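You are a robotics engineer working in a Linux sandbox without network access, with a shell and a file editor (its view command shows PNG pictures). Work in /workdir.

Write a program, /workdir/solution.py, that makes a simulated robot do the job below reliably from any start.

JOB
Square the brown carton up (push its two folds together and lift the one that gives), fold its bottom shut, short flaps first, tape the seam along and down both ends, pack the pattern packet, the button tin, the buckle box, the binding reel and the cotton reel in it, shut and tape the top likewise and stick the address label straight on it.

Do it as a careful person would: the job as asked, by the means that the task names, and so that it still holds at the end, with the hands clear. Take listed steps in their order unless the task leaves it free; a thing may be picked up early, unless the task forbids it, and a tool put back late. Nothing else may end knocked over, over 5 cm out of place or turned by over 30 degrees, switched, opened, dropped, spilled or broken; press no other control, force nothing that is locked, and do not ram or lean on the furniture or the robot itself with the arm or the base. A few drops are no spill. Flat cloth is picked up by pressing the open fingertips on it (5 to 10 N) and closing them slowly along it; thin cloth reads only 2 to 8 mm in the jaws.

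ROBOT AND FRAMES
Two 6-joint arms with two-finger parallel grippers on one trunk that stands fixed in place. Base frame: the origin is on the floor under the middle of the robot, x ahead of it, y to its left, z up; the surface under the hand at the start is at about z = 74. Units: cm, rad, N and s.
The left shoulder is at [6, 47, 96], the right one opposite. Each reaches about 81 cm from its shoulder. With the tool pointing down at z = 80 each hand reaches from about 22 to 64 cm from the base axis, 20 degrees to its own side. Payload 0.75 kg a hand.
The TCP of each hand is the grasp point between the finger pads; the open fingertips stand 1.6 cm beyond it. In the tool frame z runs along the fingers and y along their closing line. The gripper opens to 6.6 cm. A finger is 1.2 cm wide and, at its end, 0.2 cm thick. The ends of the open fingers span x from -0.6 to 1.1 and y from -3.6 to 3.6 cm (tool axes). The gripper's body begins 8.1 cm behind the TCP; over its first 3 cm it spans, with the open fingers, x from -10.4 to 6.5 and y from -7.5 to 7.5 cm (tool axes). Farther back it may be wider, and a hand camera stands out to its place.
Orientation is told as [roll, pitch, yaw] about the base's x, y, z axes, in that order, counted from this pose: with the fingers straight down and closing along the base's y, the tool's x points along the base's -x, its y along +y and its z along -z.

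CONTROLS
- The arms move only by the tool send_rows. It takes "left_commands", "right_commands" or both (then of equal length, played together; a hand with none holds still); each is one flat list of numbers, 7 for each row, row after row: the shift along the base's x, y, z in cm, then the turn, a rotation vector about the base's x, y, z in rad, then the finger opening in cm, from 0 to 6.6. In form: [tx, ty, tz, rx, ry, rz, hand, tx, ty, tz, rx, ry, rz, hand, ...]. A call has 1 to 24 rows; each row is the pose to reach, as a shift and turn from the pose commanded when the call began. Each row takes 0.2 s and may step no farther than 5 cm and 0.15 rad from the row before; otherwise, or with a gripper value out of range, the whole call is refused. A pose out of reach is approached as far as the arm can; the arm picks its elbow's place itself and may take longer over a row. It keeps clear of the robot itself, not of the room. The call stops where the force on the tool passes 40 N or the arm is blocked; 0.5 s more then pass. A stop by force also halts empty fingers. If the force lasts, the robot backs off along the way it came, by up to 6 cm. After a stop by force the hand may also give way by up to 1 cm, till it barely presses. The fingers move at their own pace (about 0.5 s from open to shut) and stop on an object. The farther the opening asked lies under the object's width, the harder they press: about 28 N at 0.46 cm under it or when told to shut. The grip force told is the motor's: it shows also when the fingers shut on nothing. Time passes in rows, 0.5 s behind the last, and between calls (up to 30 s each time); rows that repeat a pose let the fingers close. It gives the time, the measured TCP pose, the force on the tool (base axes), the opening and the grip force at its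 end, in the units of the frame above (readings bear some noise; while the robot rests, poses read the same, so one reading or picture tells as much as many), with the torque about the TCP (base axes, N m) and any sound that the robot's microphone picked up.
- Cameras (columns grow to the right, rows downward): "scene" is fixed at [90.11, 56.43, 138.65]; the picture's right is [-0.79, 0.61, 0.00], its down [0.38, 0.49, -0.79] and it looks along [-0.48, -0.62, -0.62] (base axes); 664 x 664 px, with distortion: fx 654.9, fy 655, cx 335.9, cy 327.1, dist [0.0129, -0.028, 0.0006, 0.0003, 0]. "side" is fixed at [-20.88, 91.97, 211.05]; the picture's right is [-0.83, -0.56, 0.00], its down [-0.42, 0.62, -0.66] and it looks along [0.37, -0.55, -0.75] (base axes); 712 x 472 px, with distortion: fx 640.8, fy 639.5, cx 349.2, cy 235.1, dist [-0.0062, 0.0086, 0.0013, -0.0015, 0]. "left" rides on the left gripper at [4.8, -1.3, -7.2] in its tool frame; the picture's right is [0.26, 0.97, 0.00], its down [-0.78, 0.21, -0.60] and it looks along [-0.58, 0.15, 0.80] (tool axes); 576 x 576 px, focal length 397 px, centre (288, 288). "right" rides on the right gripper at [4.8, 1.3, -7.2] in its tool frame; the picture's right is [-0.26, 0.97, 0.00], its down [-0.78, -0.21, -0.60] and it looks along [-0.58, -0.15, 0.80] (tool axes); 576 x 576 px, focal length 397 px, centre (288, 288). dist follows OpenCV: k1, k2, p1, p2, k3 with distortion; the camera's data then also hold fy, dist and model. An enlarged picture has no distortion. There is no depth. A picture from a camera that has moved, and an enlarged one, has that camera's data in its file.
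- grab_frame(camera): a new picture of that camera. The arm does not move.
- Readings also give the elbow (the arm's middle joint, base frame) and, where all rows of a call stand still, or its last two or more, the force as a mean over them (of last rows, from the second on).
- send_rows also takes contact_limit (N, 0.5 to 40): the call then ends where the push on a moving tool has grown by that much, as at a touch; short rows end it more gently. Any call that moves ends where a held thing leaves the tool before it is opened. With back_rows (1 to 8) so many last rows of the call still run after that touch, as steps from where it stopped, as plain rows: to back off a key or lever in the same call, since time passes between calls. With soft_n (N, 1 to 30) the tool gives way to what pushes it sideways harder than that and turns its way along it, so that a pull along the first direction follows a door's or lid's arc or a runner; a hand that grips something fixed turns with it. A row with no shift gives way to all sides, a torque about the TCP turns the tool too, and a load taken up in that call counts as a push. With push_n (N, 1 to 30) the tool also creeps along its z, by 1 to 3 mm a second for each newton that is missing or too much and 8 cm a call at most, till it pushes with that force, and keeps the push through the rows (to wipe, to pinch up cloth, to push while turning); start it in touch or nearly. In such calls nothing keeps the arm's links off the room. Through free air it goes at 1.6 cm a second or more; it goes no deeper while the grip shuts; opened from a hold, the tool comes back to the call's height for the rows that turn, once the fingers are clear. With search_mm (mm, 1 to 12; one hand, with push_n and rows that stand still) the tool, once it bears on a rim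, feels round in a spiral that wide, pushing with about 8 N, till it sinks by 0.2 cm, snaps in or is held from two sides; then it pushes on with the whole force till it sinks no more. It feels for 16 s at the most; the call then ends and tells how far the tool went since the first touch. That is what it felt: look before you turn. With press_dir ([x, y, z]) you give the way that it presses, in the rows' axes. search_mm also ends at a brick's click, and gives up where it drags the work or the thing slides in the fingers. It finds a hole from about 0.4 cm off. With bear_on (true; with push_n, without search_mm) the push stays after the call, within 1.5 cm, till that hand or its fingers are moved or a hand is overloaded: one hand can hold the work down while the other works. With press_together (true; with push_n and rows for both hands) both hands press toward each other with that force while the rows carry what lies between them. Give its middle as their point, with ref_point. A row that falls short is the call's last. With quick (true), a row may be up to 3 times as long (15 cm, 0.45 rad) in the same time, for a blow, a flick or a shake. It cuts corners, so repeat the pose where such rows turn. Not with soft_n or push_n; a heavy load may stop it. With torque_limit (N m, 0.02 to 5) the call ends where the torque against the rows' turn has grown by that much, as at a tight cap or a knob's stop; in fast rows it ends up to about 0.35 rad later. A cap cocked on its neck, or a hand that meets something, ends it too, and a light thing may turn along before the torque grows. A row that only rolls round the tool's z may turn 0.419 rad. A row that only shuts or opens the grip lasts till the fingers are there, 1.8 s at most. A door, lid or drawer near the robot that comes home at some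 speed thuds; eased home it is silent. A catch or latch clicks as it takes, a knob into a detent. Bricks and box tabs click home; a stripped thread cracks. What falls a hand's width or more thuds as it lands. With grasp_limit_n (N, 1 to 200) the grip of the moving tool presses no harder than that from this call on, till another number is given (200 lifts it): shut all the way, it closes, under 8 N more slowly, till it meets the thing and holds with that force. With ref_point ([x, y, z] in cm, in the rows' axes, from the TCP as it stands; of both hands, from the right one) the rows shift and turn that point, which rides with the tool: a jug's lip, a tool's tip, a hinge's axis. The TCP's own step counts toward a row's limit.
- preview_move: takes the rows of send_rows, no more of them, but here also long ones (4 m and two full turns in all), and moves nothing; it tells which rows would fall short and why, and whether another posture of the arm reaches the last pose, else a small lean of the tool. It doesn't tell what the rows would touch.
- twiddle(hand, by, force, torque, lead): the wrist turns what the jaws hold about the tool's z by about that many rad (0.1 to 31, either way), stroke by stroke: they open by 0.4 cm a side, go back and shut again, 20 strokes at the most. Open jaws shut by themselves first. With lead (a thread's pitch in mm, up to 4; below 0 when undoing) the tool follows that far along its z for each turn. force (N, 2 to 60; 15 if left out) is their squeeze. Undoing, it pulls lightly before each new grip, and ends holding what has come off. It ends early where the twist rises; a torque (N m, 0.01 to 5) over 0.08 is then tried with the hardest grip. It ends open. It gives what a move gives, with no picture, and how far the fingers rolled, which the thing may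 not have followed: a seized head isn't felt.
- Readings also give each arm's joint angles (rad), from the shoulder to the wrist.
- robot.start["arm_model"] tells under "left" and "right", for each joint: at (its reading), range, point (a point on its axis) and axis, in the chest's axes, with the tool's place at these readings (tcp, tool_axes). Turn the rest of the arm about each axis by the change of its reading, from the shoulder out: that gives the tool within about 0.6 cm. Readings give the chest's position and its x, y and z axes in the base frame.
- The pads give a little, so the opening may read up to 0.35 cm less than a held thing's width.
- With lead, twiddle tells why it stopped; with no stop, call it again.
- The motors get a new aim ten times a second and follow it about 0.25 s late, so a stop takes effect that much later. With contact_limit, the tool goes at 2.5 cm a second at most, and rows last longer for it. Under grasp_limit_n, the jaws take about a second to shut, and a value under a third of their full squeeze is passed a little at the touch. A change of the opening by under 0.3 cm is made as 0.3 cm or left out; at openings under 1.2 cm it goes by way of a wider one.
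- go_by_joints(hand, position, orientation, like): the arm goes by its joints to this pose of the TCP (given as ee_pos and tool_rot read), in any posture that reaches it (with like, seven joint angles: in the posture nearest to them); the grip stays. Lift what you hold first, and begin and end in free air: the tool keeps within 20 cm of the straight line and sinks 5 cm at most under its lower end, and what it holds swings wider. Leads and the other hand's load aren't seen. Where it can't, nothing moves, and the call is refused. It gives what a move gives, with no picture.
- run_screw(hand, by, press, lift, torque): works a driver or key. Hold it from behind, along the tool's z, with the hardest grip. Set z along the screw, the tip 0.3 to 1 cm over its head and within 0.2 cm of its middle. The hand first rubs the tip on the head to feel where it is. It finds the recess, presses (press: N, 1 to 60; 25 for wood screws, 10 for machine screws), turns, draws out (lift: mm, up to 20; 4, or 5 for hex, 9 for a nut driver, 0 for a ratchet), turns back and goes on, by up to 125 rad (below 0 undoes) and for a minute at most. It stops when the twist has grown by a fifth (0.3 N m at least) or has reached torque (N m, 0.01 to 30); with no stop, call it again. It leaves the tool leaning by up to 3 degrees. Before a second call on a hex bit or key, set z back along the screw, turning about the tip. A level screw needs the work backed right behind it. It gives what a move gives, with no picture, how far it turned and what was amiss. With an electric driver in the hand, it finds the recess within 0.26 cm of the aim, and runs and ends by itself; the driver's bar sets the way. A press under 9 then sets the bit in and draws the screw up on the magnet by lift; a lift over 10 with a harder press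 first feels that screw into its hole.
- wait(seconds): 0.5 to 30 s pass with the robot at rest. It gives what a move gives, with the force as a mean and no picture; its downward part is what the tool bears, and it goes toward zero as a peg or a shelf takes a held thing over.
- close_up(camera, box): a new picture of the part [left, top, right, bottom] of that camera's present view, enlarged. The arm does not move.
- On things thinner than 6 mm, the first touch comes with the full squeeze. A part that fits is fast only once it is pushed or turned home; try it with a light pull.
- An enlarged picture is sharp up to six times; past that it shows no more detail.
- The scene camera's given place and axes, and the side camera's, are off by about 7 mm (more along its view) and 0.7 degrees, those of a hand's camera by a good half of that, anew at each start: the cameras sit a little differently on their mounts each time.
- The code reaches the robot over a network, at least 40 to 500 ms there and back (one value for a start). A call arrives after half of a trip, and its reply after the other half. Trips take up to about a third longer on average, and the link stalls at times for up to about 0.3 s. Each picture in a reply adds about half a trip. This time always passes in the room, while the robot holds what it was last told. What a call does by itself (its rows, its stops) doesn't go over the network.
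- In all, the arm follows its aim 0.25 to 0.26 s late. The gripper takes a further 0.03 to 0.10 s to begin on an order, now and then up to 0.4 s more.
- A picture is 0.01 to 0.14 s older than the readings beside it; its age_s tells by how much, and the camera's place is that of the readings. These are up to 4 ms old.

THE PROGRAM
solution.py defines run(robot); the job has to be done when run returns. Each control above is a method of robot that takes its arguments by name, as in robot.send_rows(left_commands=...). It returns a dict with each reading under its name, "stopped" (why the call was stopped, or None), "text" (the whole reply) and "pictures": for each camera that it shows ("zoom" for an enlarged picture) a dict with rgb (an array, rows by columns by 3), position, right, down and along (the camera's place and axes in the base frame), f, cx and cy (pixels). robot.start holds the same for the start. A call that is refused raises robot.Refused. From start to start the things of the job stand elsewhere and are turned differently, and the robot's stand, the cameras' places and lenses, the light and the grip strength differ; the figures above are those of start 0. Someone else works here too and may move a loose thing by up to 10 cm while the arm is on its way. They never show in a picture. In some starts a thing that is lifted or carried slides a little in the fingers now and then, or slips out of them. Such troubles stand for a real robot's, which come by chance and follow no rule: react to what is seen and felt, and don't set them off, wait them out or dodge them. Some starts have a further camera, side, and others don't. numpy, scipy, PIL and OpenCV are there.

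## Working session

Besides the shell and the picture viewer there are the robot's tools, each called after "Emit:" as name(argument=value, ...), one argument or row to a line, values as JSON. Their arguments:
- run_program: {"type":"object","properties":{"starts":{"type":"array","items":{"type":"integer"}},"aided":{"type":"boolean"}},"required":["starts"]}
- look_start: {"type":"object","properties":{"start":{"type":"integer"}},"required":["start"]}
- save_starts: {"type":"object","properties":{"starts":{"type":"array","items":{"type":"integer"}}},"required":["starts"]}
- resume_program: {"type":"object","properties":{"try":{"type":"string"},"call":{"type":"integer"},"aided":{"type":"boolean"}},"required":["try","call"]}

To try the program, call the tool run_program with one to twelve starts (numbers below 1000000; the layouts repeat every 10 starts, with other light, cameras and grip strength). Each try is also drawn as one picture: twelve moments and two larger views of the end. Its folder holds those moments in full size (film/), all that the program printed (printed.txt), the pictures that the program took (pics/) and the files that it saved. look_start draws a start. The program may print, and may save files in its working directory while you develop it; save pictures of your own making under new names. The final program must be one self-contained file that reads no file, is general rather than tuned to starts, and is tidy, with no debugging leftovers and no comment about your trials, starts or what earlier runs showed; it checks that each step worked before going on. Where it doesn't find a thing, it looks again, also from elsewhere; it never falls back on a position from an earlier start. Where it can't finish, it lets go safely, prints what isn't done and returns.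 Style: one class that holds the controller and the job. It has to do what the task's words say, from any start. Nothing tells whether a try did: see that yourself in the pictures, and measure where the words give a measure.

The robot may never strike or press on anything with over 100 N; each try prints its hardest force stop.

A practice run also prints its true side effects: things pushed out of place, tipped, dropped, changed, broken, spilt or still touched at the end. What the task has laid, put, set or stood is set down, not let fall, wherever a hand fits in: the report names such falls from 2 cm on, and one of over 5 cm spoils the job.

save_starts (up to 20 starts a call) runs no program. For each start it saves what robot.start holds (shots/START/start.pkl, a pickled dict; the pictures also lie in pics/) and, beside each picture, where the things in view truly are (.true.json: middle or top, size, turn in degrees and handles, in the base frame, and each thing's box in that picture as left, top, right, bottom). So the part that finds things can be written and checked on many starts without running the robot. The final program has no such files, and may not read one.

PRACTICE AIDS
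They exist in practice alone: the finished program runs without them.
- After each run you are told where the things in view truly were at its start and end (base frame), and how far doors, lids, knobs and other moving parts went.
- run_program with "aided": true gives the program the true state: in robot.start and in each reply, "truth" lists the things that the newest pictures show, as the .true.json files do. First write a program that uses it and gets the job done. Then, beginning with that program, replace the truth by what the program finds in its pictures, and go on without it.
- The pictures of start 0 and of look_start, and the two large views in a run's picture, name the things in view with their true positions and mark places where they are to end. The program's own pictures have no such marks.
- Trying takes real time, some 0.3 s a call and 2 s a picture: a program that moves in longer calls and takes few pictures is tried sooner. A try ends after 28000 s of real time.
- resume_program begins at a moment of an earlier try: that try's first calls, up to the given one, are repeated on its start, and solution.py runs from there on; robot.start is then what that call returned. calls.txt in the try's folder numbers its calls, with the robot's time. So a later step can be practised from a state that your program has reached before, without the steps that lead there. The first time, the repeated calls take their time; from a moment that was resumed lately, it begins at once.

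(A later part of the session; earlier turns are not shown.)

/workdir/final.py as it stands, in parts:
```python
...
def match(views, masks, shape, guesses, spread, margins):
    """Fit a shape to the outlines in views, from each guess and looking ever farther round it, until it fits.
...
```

```bash
cd /workdir && export PYTHONPATH=/workdir:$PYTHONPATH; cp final.py /tmp/final_before.py; cat > wrap.py <<'E'
import glob,re,io,tokenize,ast
W=120
PRI={'for':0,',':1,'if':1.5,'else':1.5,'or':1.2,'and':1.4,'|':2,'&':2.2,'+':2.4,'-':2.4,'@':4,'*':4,'/':4,'in':5}
def once(text):
    lines=text.splitlines(True); stack=[]; cands={}; prev=None
    src=text if not text.lstrip('\n').startswith('    ') else None
    toks=list(tokenize.generate_tokens(io.StringIO(text).readline))
    for i,t in enumerate(toks):
        if t.type==tokenize.OP and t.string in '([{': stack.append(t.end)
        elif t.type==tokenize.OP and t.string in ')]}': stack.pop()
        elif stack and t.string in PRI and t.type in(tokenize.OP,tokenize.NAME):
            row=t.start[0]
            if t.string==',':
                if toks[i+1].start[0]==row and toks[i+1].type!=tokenize.NL and toks[i+1].string not in ')]': cands.setdefault(row,[]).append((t.end[1],len(stack),stack[-1][1],PRI[',']))
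            elif lines[row-1][t.start[1]-1]==' ' and lines[row-1][t.end[1]]==' ' and lines[row-1][:t.start[1]].strip():
                cands.setdefault(row,[]).append((t.start[1],len(stack),stack[-1][1],PRI[t.string]))
    for row,l in enumerate(lines,1):
        if len(l.rstrip('\n'))<=W or re.match(r'\s*(self\.(note|rolled|kept)\(|#|""")',l): continue
        best=None; lead=len(l)-len(l.lstrip())
        for col,depth,ind,pri in cands.get(row,[]):
            a,b=l[:col].rstrip(),' '*ind+l[col:].strip()
            if len(a)>W or len(b)>=len(l)-4: continue
            cost=depth*3+pri+(len(b)>W)*6+abs(len(a)-len(b))/200+(len(b.strip())<12)*2+(ind>70)*3
            if best is None or cost<best[0]: best=(cost,a,b)
        if best:
            lines[row-1]=best[1]+'\n'+best[2]+'\n'; return ''.join(lines)
    return None
for f in sorted(glob.glob('src/[0-8]*.py')):
    text=open(f).read(); head='class X:\n' if int(f[4:6])>=10 else ''
    t=head+text
    while (n:=once(t)): t=n
    assert ast.dump(ast.parse(t+('    pass\n' if '09' in f else '')))==ast.dump(ast.parse(head+text+('    pass\n' if '09' in f else '')))
    open(f,'w').write(t[len(head):])
E
python3 wrap.py; python3 fin.py; diff /tmp/final_before.py final.py | grep '^>' | cut -c3-; echo ======; awk 'length>120{print NR": "$0}' final.py
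```

```text
unused gap in drive 623
1720 lines; 94 over 120
GUN_OUTLINE = np.array([(x, y, z) for z in (-2.9, 2.9)
                        for x, y in [(15.4, -6.2), (15.4, -2.5), (8, 5), (3.7, 6.3), (-2, 3), (-15.3, -1.7)]])
    lift = np.arctan2(np.hypot(w[0], w[1]), w[2]) - np.arctan2(FOREARM * np.sin(bend),
                                                               UPPER_ARM + FOREARM * np.cos(bend))
    ring = [(cosd(a) * diameter / 2, sind(a) * diameter / 2, z * height)
            for a in range(0, 360, 15) for z in (-0.5, 0.5)]
            plates.append(block(hinge + flap * FLAP / 2 + face * CARD / 2,
                                np.transpose([way, flap, face]), (length - SLOT, FLAP, CARD)))
    return SimpleNamespace(**{**vars(view), "origin": view.origin + change[:3],
                              "axes": rotation(np.radians(change[3:])) @ view.axes})
            cv2.fillConvexPoly(mask,
                               cv2.convexHull(np.clip(project(view, solid), -1e4, 1e4).round().astype(np.int32)), 1)
    return sample(facing & (inward + outward < 4.5)
                  & (np.abs(inward - outward) < 1.1)), sample(thing), sample(backdrop & (beyond > -reach))
    border, thing, backdrop = np.split(outside(view, solids, np.vstack(samples)),
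                                       np.cumsum([len(s) for s in samples[:2]]))
            length = sum((np.abs(outside(view, solids, border)) < 0.3).sum()
                         * np.linalg.norm(solids[0][0] - view.origin) / view.f / 2
    maps = [np.nan_to_num(overhead(view, thing * 1.0 - backdrop, height))
            for view in views for thing, backdrop in [signs(view)]]
        stamps = [cv2.fillConvexPoly(np.zeros((141 * 5, 141 * 5), np.uint8),
                                     cv2.convexHull((solid[:, 1::-1] / STEP * 5 + 352).round().astype(np.int32)), 1)
        brightest = cv2.dilate(cv2.blur(np.nan_to_num(light), (5, 5)),
                               np.ones((2 * int(2.5 * centimetre) + 1,) * 2, np.uint8))
        return thing, ~thing & {"white": dark, "pale": dark,
                                "white on red": np.isfinite(light) & ~white}.get(colour, np.isfinite(light))
    return [disc(centre + axes @ ROLL, axes, 2 * ROLL_RADIUS, 5.0),
            block(centre + axes @ vec(-8.8, -1.6, 0), axes, (12.9, 2.3, 3.2))]
        return carton_plates(vec(x, y, height - HIGH / 2), heading(yaw), UP,
                             shear, flaps, [90 * (height < TABLE + HIGH + 2)] * 4)
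        border, _, backdrop = evidence(views[0], cleaned(light < 0.38),
                                       cleaned(light > 0.48), fingers(OPEN, 0.7), 0.9, 150)
======
24: # Droop of each joint (mrad) for a cm of lever of elbow, wrist, hand and hand camera, and its friction (mrad, share of droop).
51: # The goods: their size, the colours looked for from afar and from close by, the width of a round one's coloured part, where they
52: # are gripped (from their middle), their place in the carton (along it and above its floor) and the lean of the hand there.
157:     """The joints' droop under the arm's own weight, and their give for a force and a torque (N, N cm) at the TCP, in rad."""
345:     """How far beside a line of points a stripe of some width runs that is higher than its sides, and by how much it is."""
405:     """Masks for a printed thing of some colour; pale things stand out from the dark boards only, which may be in the sun."""
474:     """The shape of the carton whose rim is at a height; flaps on the table stand straight or, under a low rim, are shut."""
520:     """How a fixed camera is shifted and turned, from its views of card in a known place, and the share of pixels against that."""
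531: # What is looked for on the table: its name, its masks from afar and from close by, its shape, the height of its upper face
550:         self.blocks = {"stand": (vec(0, 0, 0), heading(0), 18, 70, 84), "far side": (vec(82, 0, 0), heading(0), 18, 35, 101)}
555:             self.lens[camera] = SimpleNamespace(origin=view.origin, axes=view.axes, f=view.f, centre=view.centre, size=view.light.shape[::-1])
557:         self.free = self.rim = self.along = self.shear = self.flaps = self.grasp = self.gun = self.rest = self.taped = None
592:         count = int(np.ceil(max(1, *(max(np.linalg.norm(ends[h][0] - starts[h][0]) / step, np.linalg.norm(swings[h]) / angle)
594:         return [(f, {h: (starts[h][0] + (ends[h][0] - starts[h][0]) * f, rotation(swings[h] * f) @ starts[h][1]) for h in ends})
602:                                           for x in (*(p - self.sent[h][0]), *rotvec(R @ self.sent[h][1].T), gap)] for h in part[0]}
623:                                         self.push[h] + (force - self.push[h]) * f) for h, (q, gap, force) in points.items()}
624:                 rows += [{h: (*row[h], points[h][1]) for h in plans} for _, row in self.between(last, orders, 4.95, 0.148)]
677:             path = [q0] + [nearest_posture(h, pose[0] + UP * dz, pose[1], q) for q, pose, dz in zip(line, poses, rise)] + [q1]
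684:                                for f in np.arange(1, count + 1) / count] for h, (path, rows, gap) in plans.items()}, 4.9)
687:         """Go through free air to a pose, with the wrist bent down (posture 0) or up (1); a long way is gone in two halves."""
713:             self.sent[h] = (self.sent[h][0] - off[h] * np.interp(np.linalg.norm(off[h]), [0.4, 1.2], [0.7, 1]), self.sent[h][1])
740:         view = SimpleNamespace(origin=vec(*picture["position"]), axes=axes, f=f, centre=centre, light=light, red=red, yellow=yellow)
746:                 R = Rotation.from_euler("xyz", self.reply[camera + "_tool_rot"]).as_matrix() @ np.diag([-1.0, 1.0, -1.0])
767:             body = [part.reshape(-1, 3) for part in np.split(OUTLINE.reshape(2, -1, 3), [4, 8, 13], axis=1)[1:] if hand != camera]
769:             solids.append(np.vstack([joint + CUBE * 4.5 for joint in (p - R[:, 2] * HAND, self.reply[hand + "_elbow"])]))
775:         """Poses within easy reach from which a hand's camera has a target in sight above the fingers, the nearest first."""
780:             R = turn(right, -chance.uniform(10, 22)) @ np.transpose([right, np.cross(along, right), along]) @ lens.axes.T
783:             if 28 < stretch(hand, p, R) < 58 and room(q) > 0.25 and q[4] > 0.45 and abs(q[3]) < 1.3 and not self.headroom(hand, p, R):
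792:             taken.append(max(postures, key=lambda q: min(np.linalg.norm((q - other) * (3, 3, 3, 1.5, 1.5, 0.7)) for other in taken)))
815:         """Bring a hand up to a thing until its camera shows the thing just where it is expected; gives x, y, yaw and height."""
821:             x, against, length = match(views, sought.masks, sought.shape, [[*place[:3], *height]], [3, 3, 15, 0.3], (1.2, 4, 12))
839:         """From many views of the flat carton, learn the errors of both arms and of all cameras, and where the table is free."""
852:             mounts = {camera: camera_error([before[camera], self.snap(camera, middle, 26)], lying(*carton)) for camera in self.fixed}
918:         """How badly the flat carton lies at a place: near the boards or the gun's roll, or with a long lever on an arm."""
921:             return vec(*place[:2], TABLE) + np.array([(a, side * b, 0) for a, b in spots for side in (-1, 1)]) @ turn(UP, place[2]).T
926:         roll = np.linalg.norm(beside((right - 6.1, 1.5), (right - 6.1, 4.5))[:, :2] - self.gun[:2] - (turn(UP, self.gun[2]) @ ROLL)[:2], axis=1)
929:             (4, 0.8 - edges), (1.2, 1.4 - tips), (1.5, ROLL_RADIUS + 1.3 - roll.min()), (0.06, levers - 39), (0.03, 28 - levers), (0.4, 38 - place[0])))
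937:             while self.crowding(nearby := min(better + steps, key=lambda x: self.crowding(x) + 0.01 * np.abs(x - better).sum())) < self.crowding(better) - 0.03:
956:         self.both([touch(start, 1, 6)] + [touch(start + (end - start) * f, 1, 6, 3) for f in (0.2, 0.4, 0.6, 0.8, 1)], 1.0)
966:             """Both hands with the carton opened by `angle` and its left corner raised by `tilt` about the edge on the table."""
969:             b = far + shift + WIDE * (left * (1 - cosd(angle - tilt)) + UP * (sind(angle - tilt) - sind(2))) - left * back
971:             return ((*at_tip(a, self.leaning(-left, max(22, angle - tilt - 37)), EDGE), SPREAD, along - UP * 2 * (angle < 15 and force > 0)),
972:                     (*at_tip(b, self.leaning(left, np.interp(angle, [2, 8, 90, 150], [16, 23, 30, 40])), EDGE), SPREAD, -along))
978:         drift = np.clip(fold[1] - 19, np.clip(4 - self.clearance(fold + np.outer(range(-12, 13, 4), np.cross(left, UP))).min(), -4, 0), 11)
981:         self.swing(left=(*at_tip(near + UP * 9, stop, -EDGE), SPREAD), right=(*at_tip(far + UP * 9, lifter, -EDGE), SPREAD))
991:                 self.move(**{h: self.shifted(h, UP * (table[h] + dz - self.tips(h, -EDGE)[2])) for h, dz in zip(HANDS, hover)})
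994:             self.both([hold(a, 0, f) for a, f in [(2, 8), (3, 14), (5, 16), (8, 18), (11, 20), (14, 21), (17, 21), (20, 18), (23, 16), (26, 14)]], 1.5)
1004:         self.both([hold(a, 0, np.interp(a, [17, 38], [20, 5])) for a in range(29, 42, 3)] + [hold(a, (a - 42) * 0.66, 3) for a in range(46, 96, 5)])
1018:             guesses = [[*(self.rim + self.along * shift)[:2], azimuth(self.along), shear] for shift, shear in ((opened, 75), (0, 30), (0, 2))]
1084:         A first stroke next to the corner that is held keeps the tube square; the second, at the middle, creases the flap."""
1091:             return self.on_flap(hinge + side * (1.7 if first else 8.5), out, angle, R, np.interp(angle, [30, 90], [6.2, 5.5]), clear, force=force)
1106:             return [self.on_flap(rim + out * LONG / 2 - UP * 0.4, out, angle, self.endwise(hand, out, 28), np.interp(angle, [30, 90], [6.2, 5.5]),
1119:         self.follow(2, right=[(centre + (place - centre) * vec(f, f, 0) + T @ (p - centre) + UP * 0.2, T @ R) for f, T in turns])
1130:         """Hold the short flaps flat and fold the long ones over them; the left hand stays on those, a finger on each."""
1146:             return self.on_flap(rim - across * WIDE / 2 + along * 0.5, -across, angle, R, np.interp(angle, [50, 90], [6, 5.3]), clear, force=force)
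1150:             return self.on_flap(rim + across * WIDE / 2 + along * 6.7, across, angle, R, np.interp(angle, [50, 90], [6, 5.3]), clear, force=force)
1154:         self.follow(1.2, right=[press(4), press(3), press(-0.3, 5)], left=[astride(0, 4, 3.2, 0, 0, 4), astride(0, 3, 3.2, 0, 0, 1.5), astride(0, 0, 3.2, 6)])
1155:         self.follow(1.5, left=[astride(a, a / 27, 3.2, 6) for a in (11, 22, 33)] + [astride(33, 1.6, gap, 4) for gap in (1.5, 0, 0)]
1167:                             left=[(*astride(49, 1.6, 0)[:3], -UP * 4 - across * f * cosd(a)) for a, f in zip(angles, forces)])
1183:                                for roll, gap, more in ((14, 0, 1), (14, 1.5, 1), (14, 3, 1), (14, 4.6, 1), (7, 4.6, 1.1), (0, 4.6, 1.3))])
1244:             rolls = vec(*(postures("right", *pose(askew, rise)[:2])[0][3] for rise in (0, 12)), now if abs(now) > 2.5 else np.nan)
1245:             return abs(askew - 0.1) + 99 * (np.abs(rolls[:2] - self.offset["right"][3]).max() > 2.93 or np.nanmax(rolls) - np.nanmin(rolls) > 3)
1267:         self.load["right"] = [(GUN_OUTLINE - HANDLE - vec(self.grasp[1], 0, self.grasp[2])) @ self.gun_grasp(self.grasp[0])]
1314:         """Roll the tape up the right end, along the seam and down the left end, while the left hand holds the flaps down.
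1321:             """The roller at the carton's outline, `a` along and `z` above the top's middle; the handle leans ahead by `lean`."""
1327:             return self.holding(top + way * a + UP * z + normal * (ROLLER_RADIUS + clear) + miss + lead, G, ROLLER, -normal * force)
1344:             """From the left hand, see how far the roller is beside the seam, bare or taped: the gun has turned so far in the jaws."""
1346:             warmth, line = view.red + view.yellow / 2, top + np.outer(np.linspace(3, 8, 12) + max((roller - top) @ way, -half), way)
1347:             seam, depth = max(stripe(view, -np.log(view.light) / 2, line, across, 0.3), stripe(view, warmth, line, across, 4.8), key=lambda s: s[1])
1353:             """Press the roller on at one spot and roll it to the others; again and harder, until tape is heard to pay out."""
1404:             if unit(view.origin - spot) @ normal < 0.2 or (pixels < 0).any() or (pixels >= view.light.shape[::-1]).any():
1406:             tints = np.array([image[pixels[:, 1], pixels[:, 0]] for image in (view.red, view.yellow, np.log(view.light))])
1414:             look = max(self.outlooks(hand, edge, 20, 34), key=lambda q: unit(carried(self.lens[hand], *forward(hand, q)).origin - edge) @ out)
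1419:         right, left, seam = (np.fmax.reduce([[contrast(view, *spot) for spot in spots] for view in views]) for spots in (ends["right"], ends["left"], seam))
1453:             left, right = (self.clearance(place + [(x, y) for x in (-WIDE / 2, 0, WIDE / 2)]).min() for y in (LONG / 2, -LONG / 2))
1471:                 R = B @ tool_axes(-out * cosd(tilt * cosd(roll)) - UP * sind(tilt * cosd(roll)), np.cross(out, UP) * -sign)
1482:         self.both([hug(start + (high - start) * f + UP * 2 * (f < 0.3), swivel[0] * f, 0, 12) for f in (0, 0.5, 1)], 2.0)
1484:         self.both([hug(high + (end + UP * 2 - high) * f, np.interp(f, [0, 1], swivel), 180, 12) for f in (0.3, 0.6, 1)], 2.5)
1487:         self.both([hug(end - UP * 0.5, swivel[1], 180, 12), hug(end - UP * 0.5, swivel[1], 180, 0), hug(end, swivel[1], 180, 0, 2)], 0.8)
1503:                 hands.append(self.on_flap(rim + out * WIDE / 2 + own / 2 + UP * rise, -out, angle, R, 5.3, clear, force=force))
1516:         """Take one of the goods from above and set it down at its place in the carton; False if it doesn't get there."""
1530:                 p, R = at_tip(tips, turn(np.cross(UP, self.along), aside) @ turn(np.cross(tips - SHOULDER["left"], UP), lean) @ R)
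1532:                 close = sum(cost for margin, cost in ((4, 2), (2.5, 5), (1.5, 12)) if self.headroom("left", p, R, margin, 0))
1533:                 awkward = np.abs(q - easy).sum() + 3 * max(stretch("left", p, R) - 55, 0) + 20 * max(0.45 - q[4], 0.2 - room(q), 0)
1548:         sought = Sought(name, *map(colour_masks, good.colours), good_shape(good), BOARD + good.size[2], [0] if good.mark else range(0, 180, 10))
1555:         others = overhead(view, np.any([colour_masks(colour)(view)[0] for colour in ("pale", "yellow", "green", "blue")], axis=0), BOARD + 2.2) > 0.5
1558:         if self.swing(left=(p + UP * 8, R)) and self.move(2.5, left=(p + UP * 3, R)) and np.linalg.norm(self.lag("left")) < 1.6:
1610:         """The right hand's pose, a little askew, with the near end of a label between its fingers; `way` runs along the label."""
1633:             view, far_half = self.view("right"), centre + way * np.linspace(1, 4.5, 8)[:, None, None] + np.outer(range(-2, 3), np.cross(UP, way))
1639:         """Lay the label on the top beside the seam, hold it down while the right hand lets go of it, and press it on."""
1658:             x, against, length = match(views, stuck_masks, label_shape, [[*centre[:2], azimuth(way), centre[2]]], [2, 2, 10, 0.3], (1.2, 4))
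1659:             return against < 0.25 and length > 15 and np.linalg.norm(x[:2] - centre[:2]) < 3 and abs(x[2] - azimuth(way)) < 6
1675:             self.follow(1.0, right=[self.by_label(centre, way, rise, back, 1.5) for rise, back in ((1.3, 0), (1.6, 1.5), (1.9, 4.5))])
1691:         return [("find the carton", self.calibrate), ("square the carton up", self.square), ("fold the bottom shut", self.fold_bottom),Traceback (most recent call last):
  File "/workdir/wrap.py", line 32, in <module>
    assert ast.dump(ast.parse(t+('    pass\n' if '09' in f else '')))==ast.dump(ast.parse(head+text+('    pass\n' if '09' in f else '')))
                    ~~~~~~~~~^^^^^^^^^^^^^^^^^^^^^^^^^^^^^^^^^^^^^^^
    return compile(source, filename, mode, flags,
                   _feature_version=feature_version, optimize=optimize)
  File "<unknown>", line 2
    pass
IndentationError: unexpected indent
```

```bash
cd /workdir && ls && cat wrap.py && cat fin.py && wc -l src/*.py
```

```text
base.py
dry.py
drymore.py
ed.py
exp.py
fake.py
fin.py
final.py
fit2.py
fit3.pkl
fit3.py
fit4.py
fit_0044.jpg
fit_0047.jpg
fit_0062.jpg
fit_0071.jpg
fit_0076.jpg
fit_0088.jpg
fit_0093.jpg
fit_0103.jpg
fit_0108.jpg
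fit_0115.jpg
fit_0126.jpg
fitk.py
geo.py
guns.pkl
keys
kin.py
last.sh
lastn.sh
lastz.sh
lg.sh
lib.py
log.txt
mk.sh
mkkeys.py
mont.py
old
pf.py
pics
reach.py
rec.pkl
runs
shots
solution.py
src
start0
t1.py
t10.py
t11.py
t12.py
t13.py
t14.py
t15.py
t16.py
t17.py
t18.py
t18b.py
t19.py
t2.py
t20.py
t21.py
t22.py
t23.py
t24.py
t25.py
t26.py
t27.py
t28.py
t29.py
t3.py
t30.py
t31.py
t32.py
t33.py
t34.py
t35.py
t36.py
t37.py
t38.py
t39.py
t4.py
t40.py
t41.py
t42.py
t43.py
t44.py
t45.py
t46.py
t47.py
t48.py
t49.py
t5.py
t50.py
t51.py
t52.py
t53.py
t54.py
t55.py
t56.py
t57.py
t58.py
t59.py
t6.py
t60.py
t61.py
t62.py
t63.py
t64.py
t65.py
t66.py
t67.py
t68.py
t69.py
t7.py
t70.py
t71.py
t72.py
t73.py
t74.py
t8.py
t9.py
tcam.py
v
views.pkl
vis.py
vp.py
which
wrap.py
import glob,re,io,tokenize,ast
W=120
PRI={'for':0,',':1,'if':1.5,'else':1.5,'or':1.2,'and':1.4,'|':2,'&':2.2,'+':2.4,'-':2.4,'@':4,'*':4,'/':4,'in':5}
def once(text):
    lines=text.splitlines(True); stack=[]; cands={}; prev=None
    src=text if not text.lstrip('\n').startswith('    ') else None
    toks=list(tokenize.generate_tokens(io.StringIO(text).readline))
    for i,t in enumerate(toks):
        if t.type==tokenize.OP and t.string in '([{': stack.append(t.end)
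        elif t.type==tokenize.OP and t.string in ')]}': stack.pop()
        elif stack and t.string in PRI and t.type in(tokenize.OP,tokenize.NAME):
            row=t.start[0]
            if t.string==',':
                if toks[i+1].start[0]==row and toks[i+1].type!=tokenize.NL and toks[i+1].string not in ')]': cands.setdefault(row,[]).append((t.end[1],len(stack),stack[-1][1],PRI[',']))
            elif lines[row-1][t.start[1]-1]==' ' and lines[row-1][t.end[1]]==' ' and lines[row-1][:t.start[1]].strip():
                cands.setdefault(row,[]).append((t.start[1],len(stack),stack[-1][1],PRI[t.string]))
    for row,l in enumerate(lines,1):
        if len(l.rstrip('\n'))<=W or re.match(r'\s*(self\.(note|rolled|kept)\(|#|""")',l): continue
        best=None; lead=len(l)-len(l.lstrip())
        for col,depth,ind,pri in cands.get(row,[]):
            a,b=l[:col].rstrip(),' '*ind+l[col:].strip()
            if len(a)>W or len(b)>=len(l)-4: continue
            cost=depth*3+pri+(len(b)>W)*6+abs(len(a)-len(b))/200+(len(b.strip())<12)*2+(ind>70)*3
            if best is None or cost<best[0]: best=(cost,a,b)
        if best:
            lines[row-1]=best[1]+'\n'+best[2]+'\n'; return ''.join(lines)
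    return None
for f in sorted(glob.glob('src/[0-8]*.py')):
    text=open(f).read(); head='class X:\n' if int(f[4:6])>=10 else ''
    t=head+text
    while (n:=once(t)): t=n
    assert ast.dump(ast.parse(t+('    pass\n' if '09' in f else '')))==ast.dump(ast.parse(head+text+('    pass\n' if '09' in f else '')))
    open(f,'w').write(t[len(head):])
# builds final.py from src (dev lines stripped) and lints it
import glob,re,ast,collections
text=''.join(open(f).read() for f in sorted(glob.glob('/workdir/src/[0-8]*.py')))
text=''.join(l for l in text.splitlines(True) if not re.match(r'\s*self\.(note|rolled|kept)\(',l))
text+='\n\ndef run(robot):\n    Packer(robot).work()\n'
open('/workdir/final.py','w').write(text); tree=ast.parse(text)
used=collections.Counter(n.id for n in ast.walk(tree) if isinstance(n,ast.Name) and isinstance(n.ctx,ast.Load))
used.update(n.attr for n in ast.walk(tree) if isinstance(n,ast.Attribute) and isinstance(n.ctx,ast.Load))
for n in ast.walk(tree):
    if isinstance(n,ast.FunctionDef):
        if not used[n.name] and n.name not in('run','__init__'): print('unused def',n.name)
        loads={m.id for m in ast.walk(n) if isinstance(m,ast.Name) and isinstance(m.ctx,ast.Load)}
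        for m in ast.walk(n):
            name=m.id if isinstance(m,ast.Name) and isinstance(m.ctx,ast.Store) else m.arg if isinstance(m,ast.arg) else None
            if name and name not in loads and name not in('_','self'): print('unused',name,'in',n.name,m.lineno)
    if isinstance(n,(ast.Import,ast.ImportFrom)):
        for a in n.names:
            if not used[a.asname or a.name]: print('unused import',a.name)
    if isinstance(n,ast.Attribute) and isinstance(n.ctx,ast.Store) and not used[n.attr]: print('unused attr',n.attr)
for n in tree.body:
    if isinstance(n,ast.Assign):
        for m in ast.walk(n):
            if isinstance(m,ast.Name) and isinstance(m.ctx,ast.Store) and not used[m.id]: print('unused const',m.id)
print(len(text.splitlines()),'lines;',sum(len(l)>120 for l in text.splitlines()),'over 120')
   176 src/00_head.py
   360 src/05_sight.py
     1 src/09_class.py
   191 src/10_motion.py
   175 src/20_look.py
   163 src/30_square.py
   170 src/40_turn.py
   240 src/50_tape.py
    51 src/60_flip.py
   116 src/70_pack.py
    88 src/80_label.py
    30 src/85_job.py
   128 src/90_dev.py
  1889 total
```

```bash
cd /workdir && sed -i "s/    text=open(f).read(); head=/    if '09_' in f: continue\n    text=open(f).read(); head=/" wrap.py && python3 wrap.py && python3 fin.py && cat src/00_head.py src/05_sight.py
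```

```text
Traceback (most recent call last):
  File "/workdir/wrap.py", line 33, in <module>
    assert ast.dump(ast.parse(t+('    pass\n' if '09' in f else '')))==ast.dump(ast.parse(head+text+('    pass\n' if '09' in f else '')))
                    ~~~~~~~~~^^^^^^^^^^^^^^^^^^^^^^^^^^^^^^^^^^^^^^^
IndentationError: expected an indented block after class definition on line 1
```

```bash
cd /workdir && ls src; tail -n 8 wrap.py; cat src/09_class.py; head -n 5 src/10_motion.py
```

```text
00_head.py
05_sight.py
09_class.py
10_motion.py
20_look.py
30_square.py
40_turn.py
50_tape.py
60_flip.py
70_pack.py
80_label.py
85_job.py
90_dev.py
    return None
for f in sorted(glob.glob('src/[0-8]*.py')):
    if '09_' in f: continue
    text=open(f).read(); head='class X:\n' if int(f[4:6])>=10 else ''
    t=head+text
    while (n:=once(t)): t=n
    assert ast.dump(ast.parse(t+('    pass\n' if '09' in f else '')))==ast.dump(ast.parse(head+text+('    pass\n' if '09' in f else '')))
    open(f,'w').write(t[len(head):])


class Packer:
    """The controller and the job."""

    def __init__(self, robot):
```

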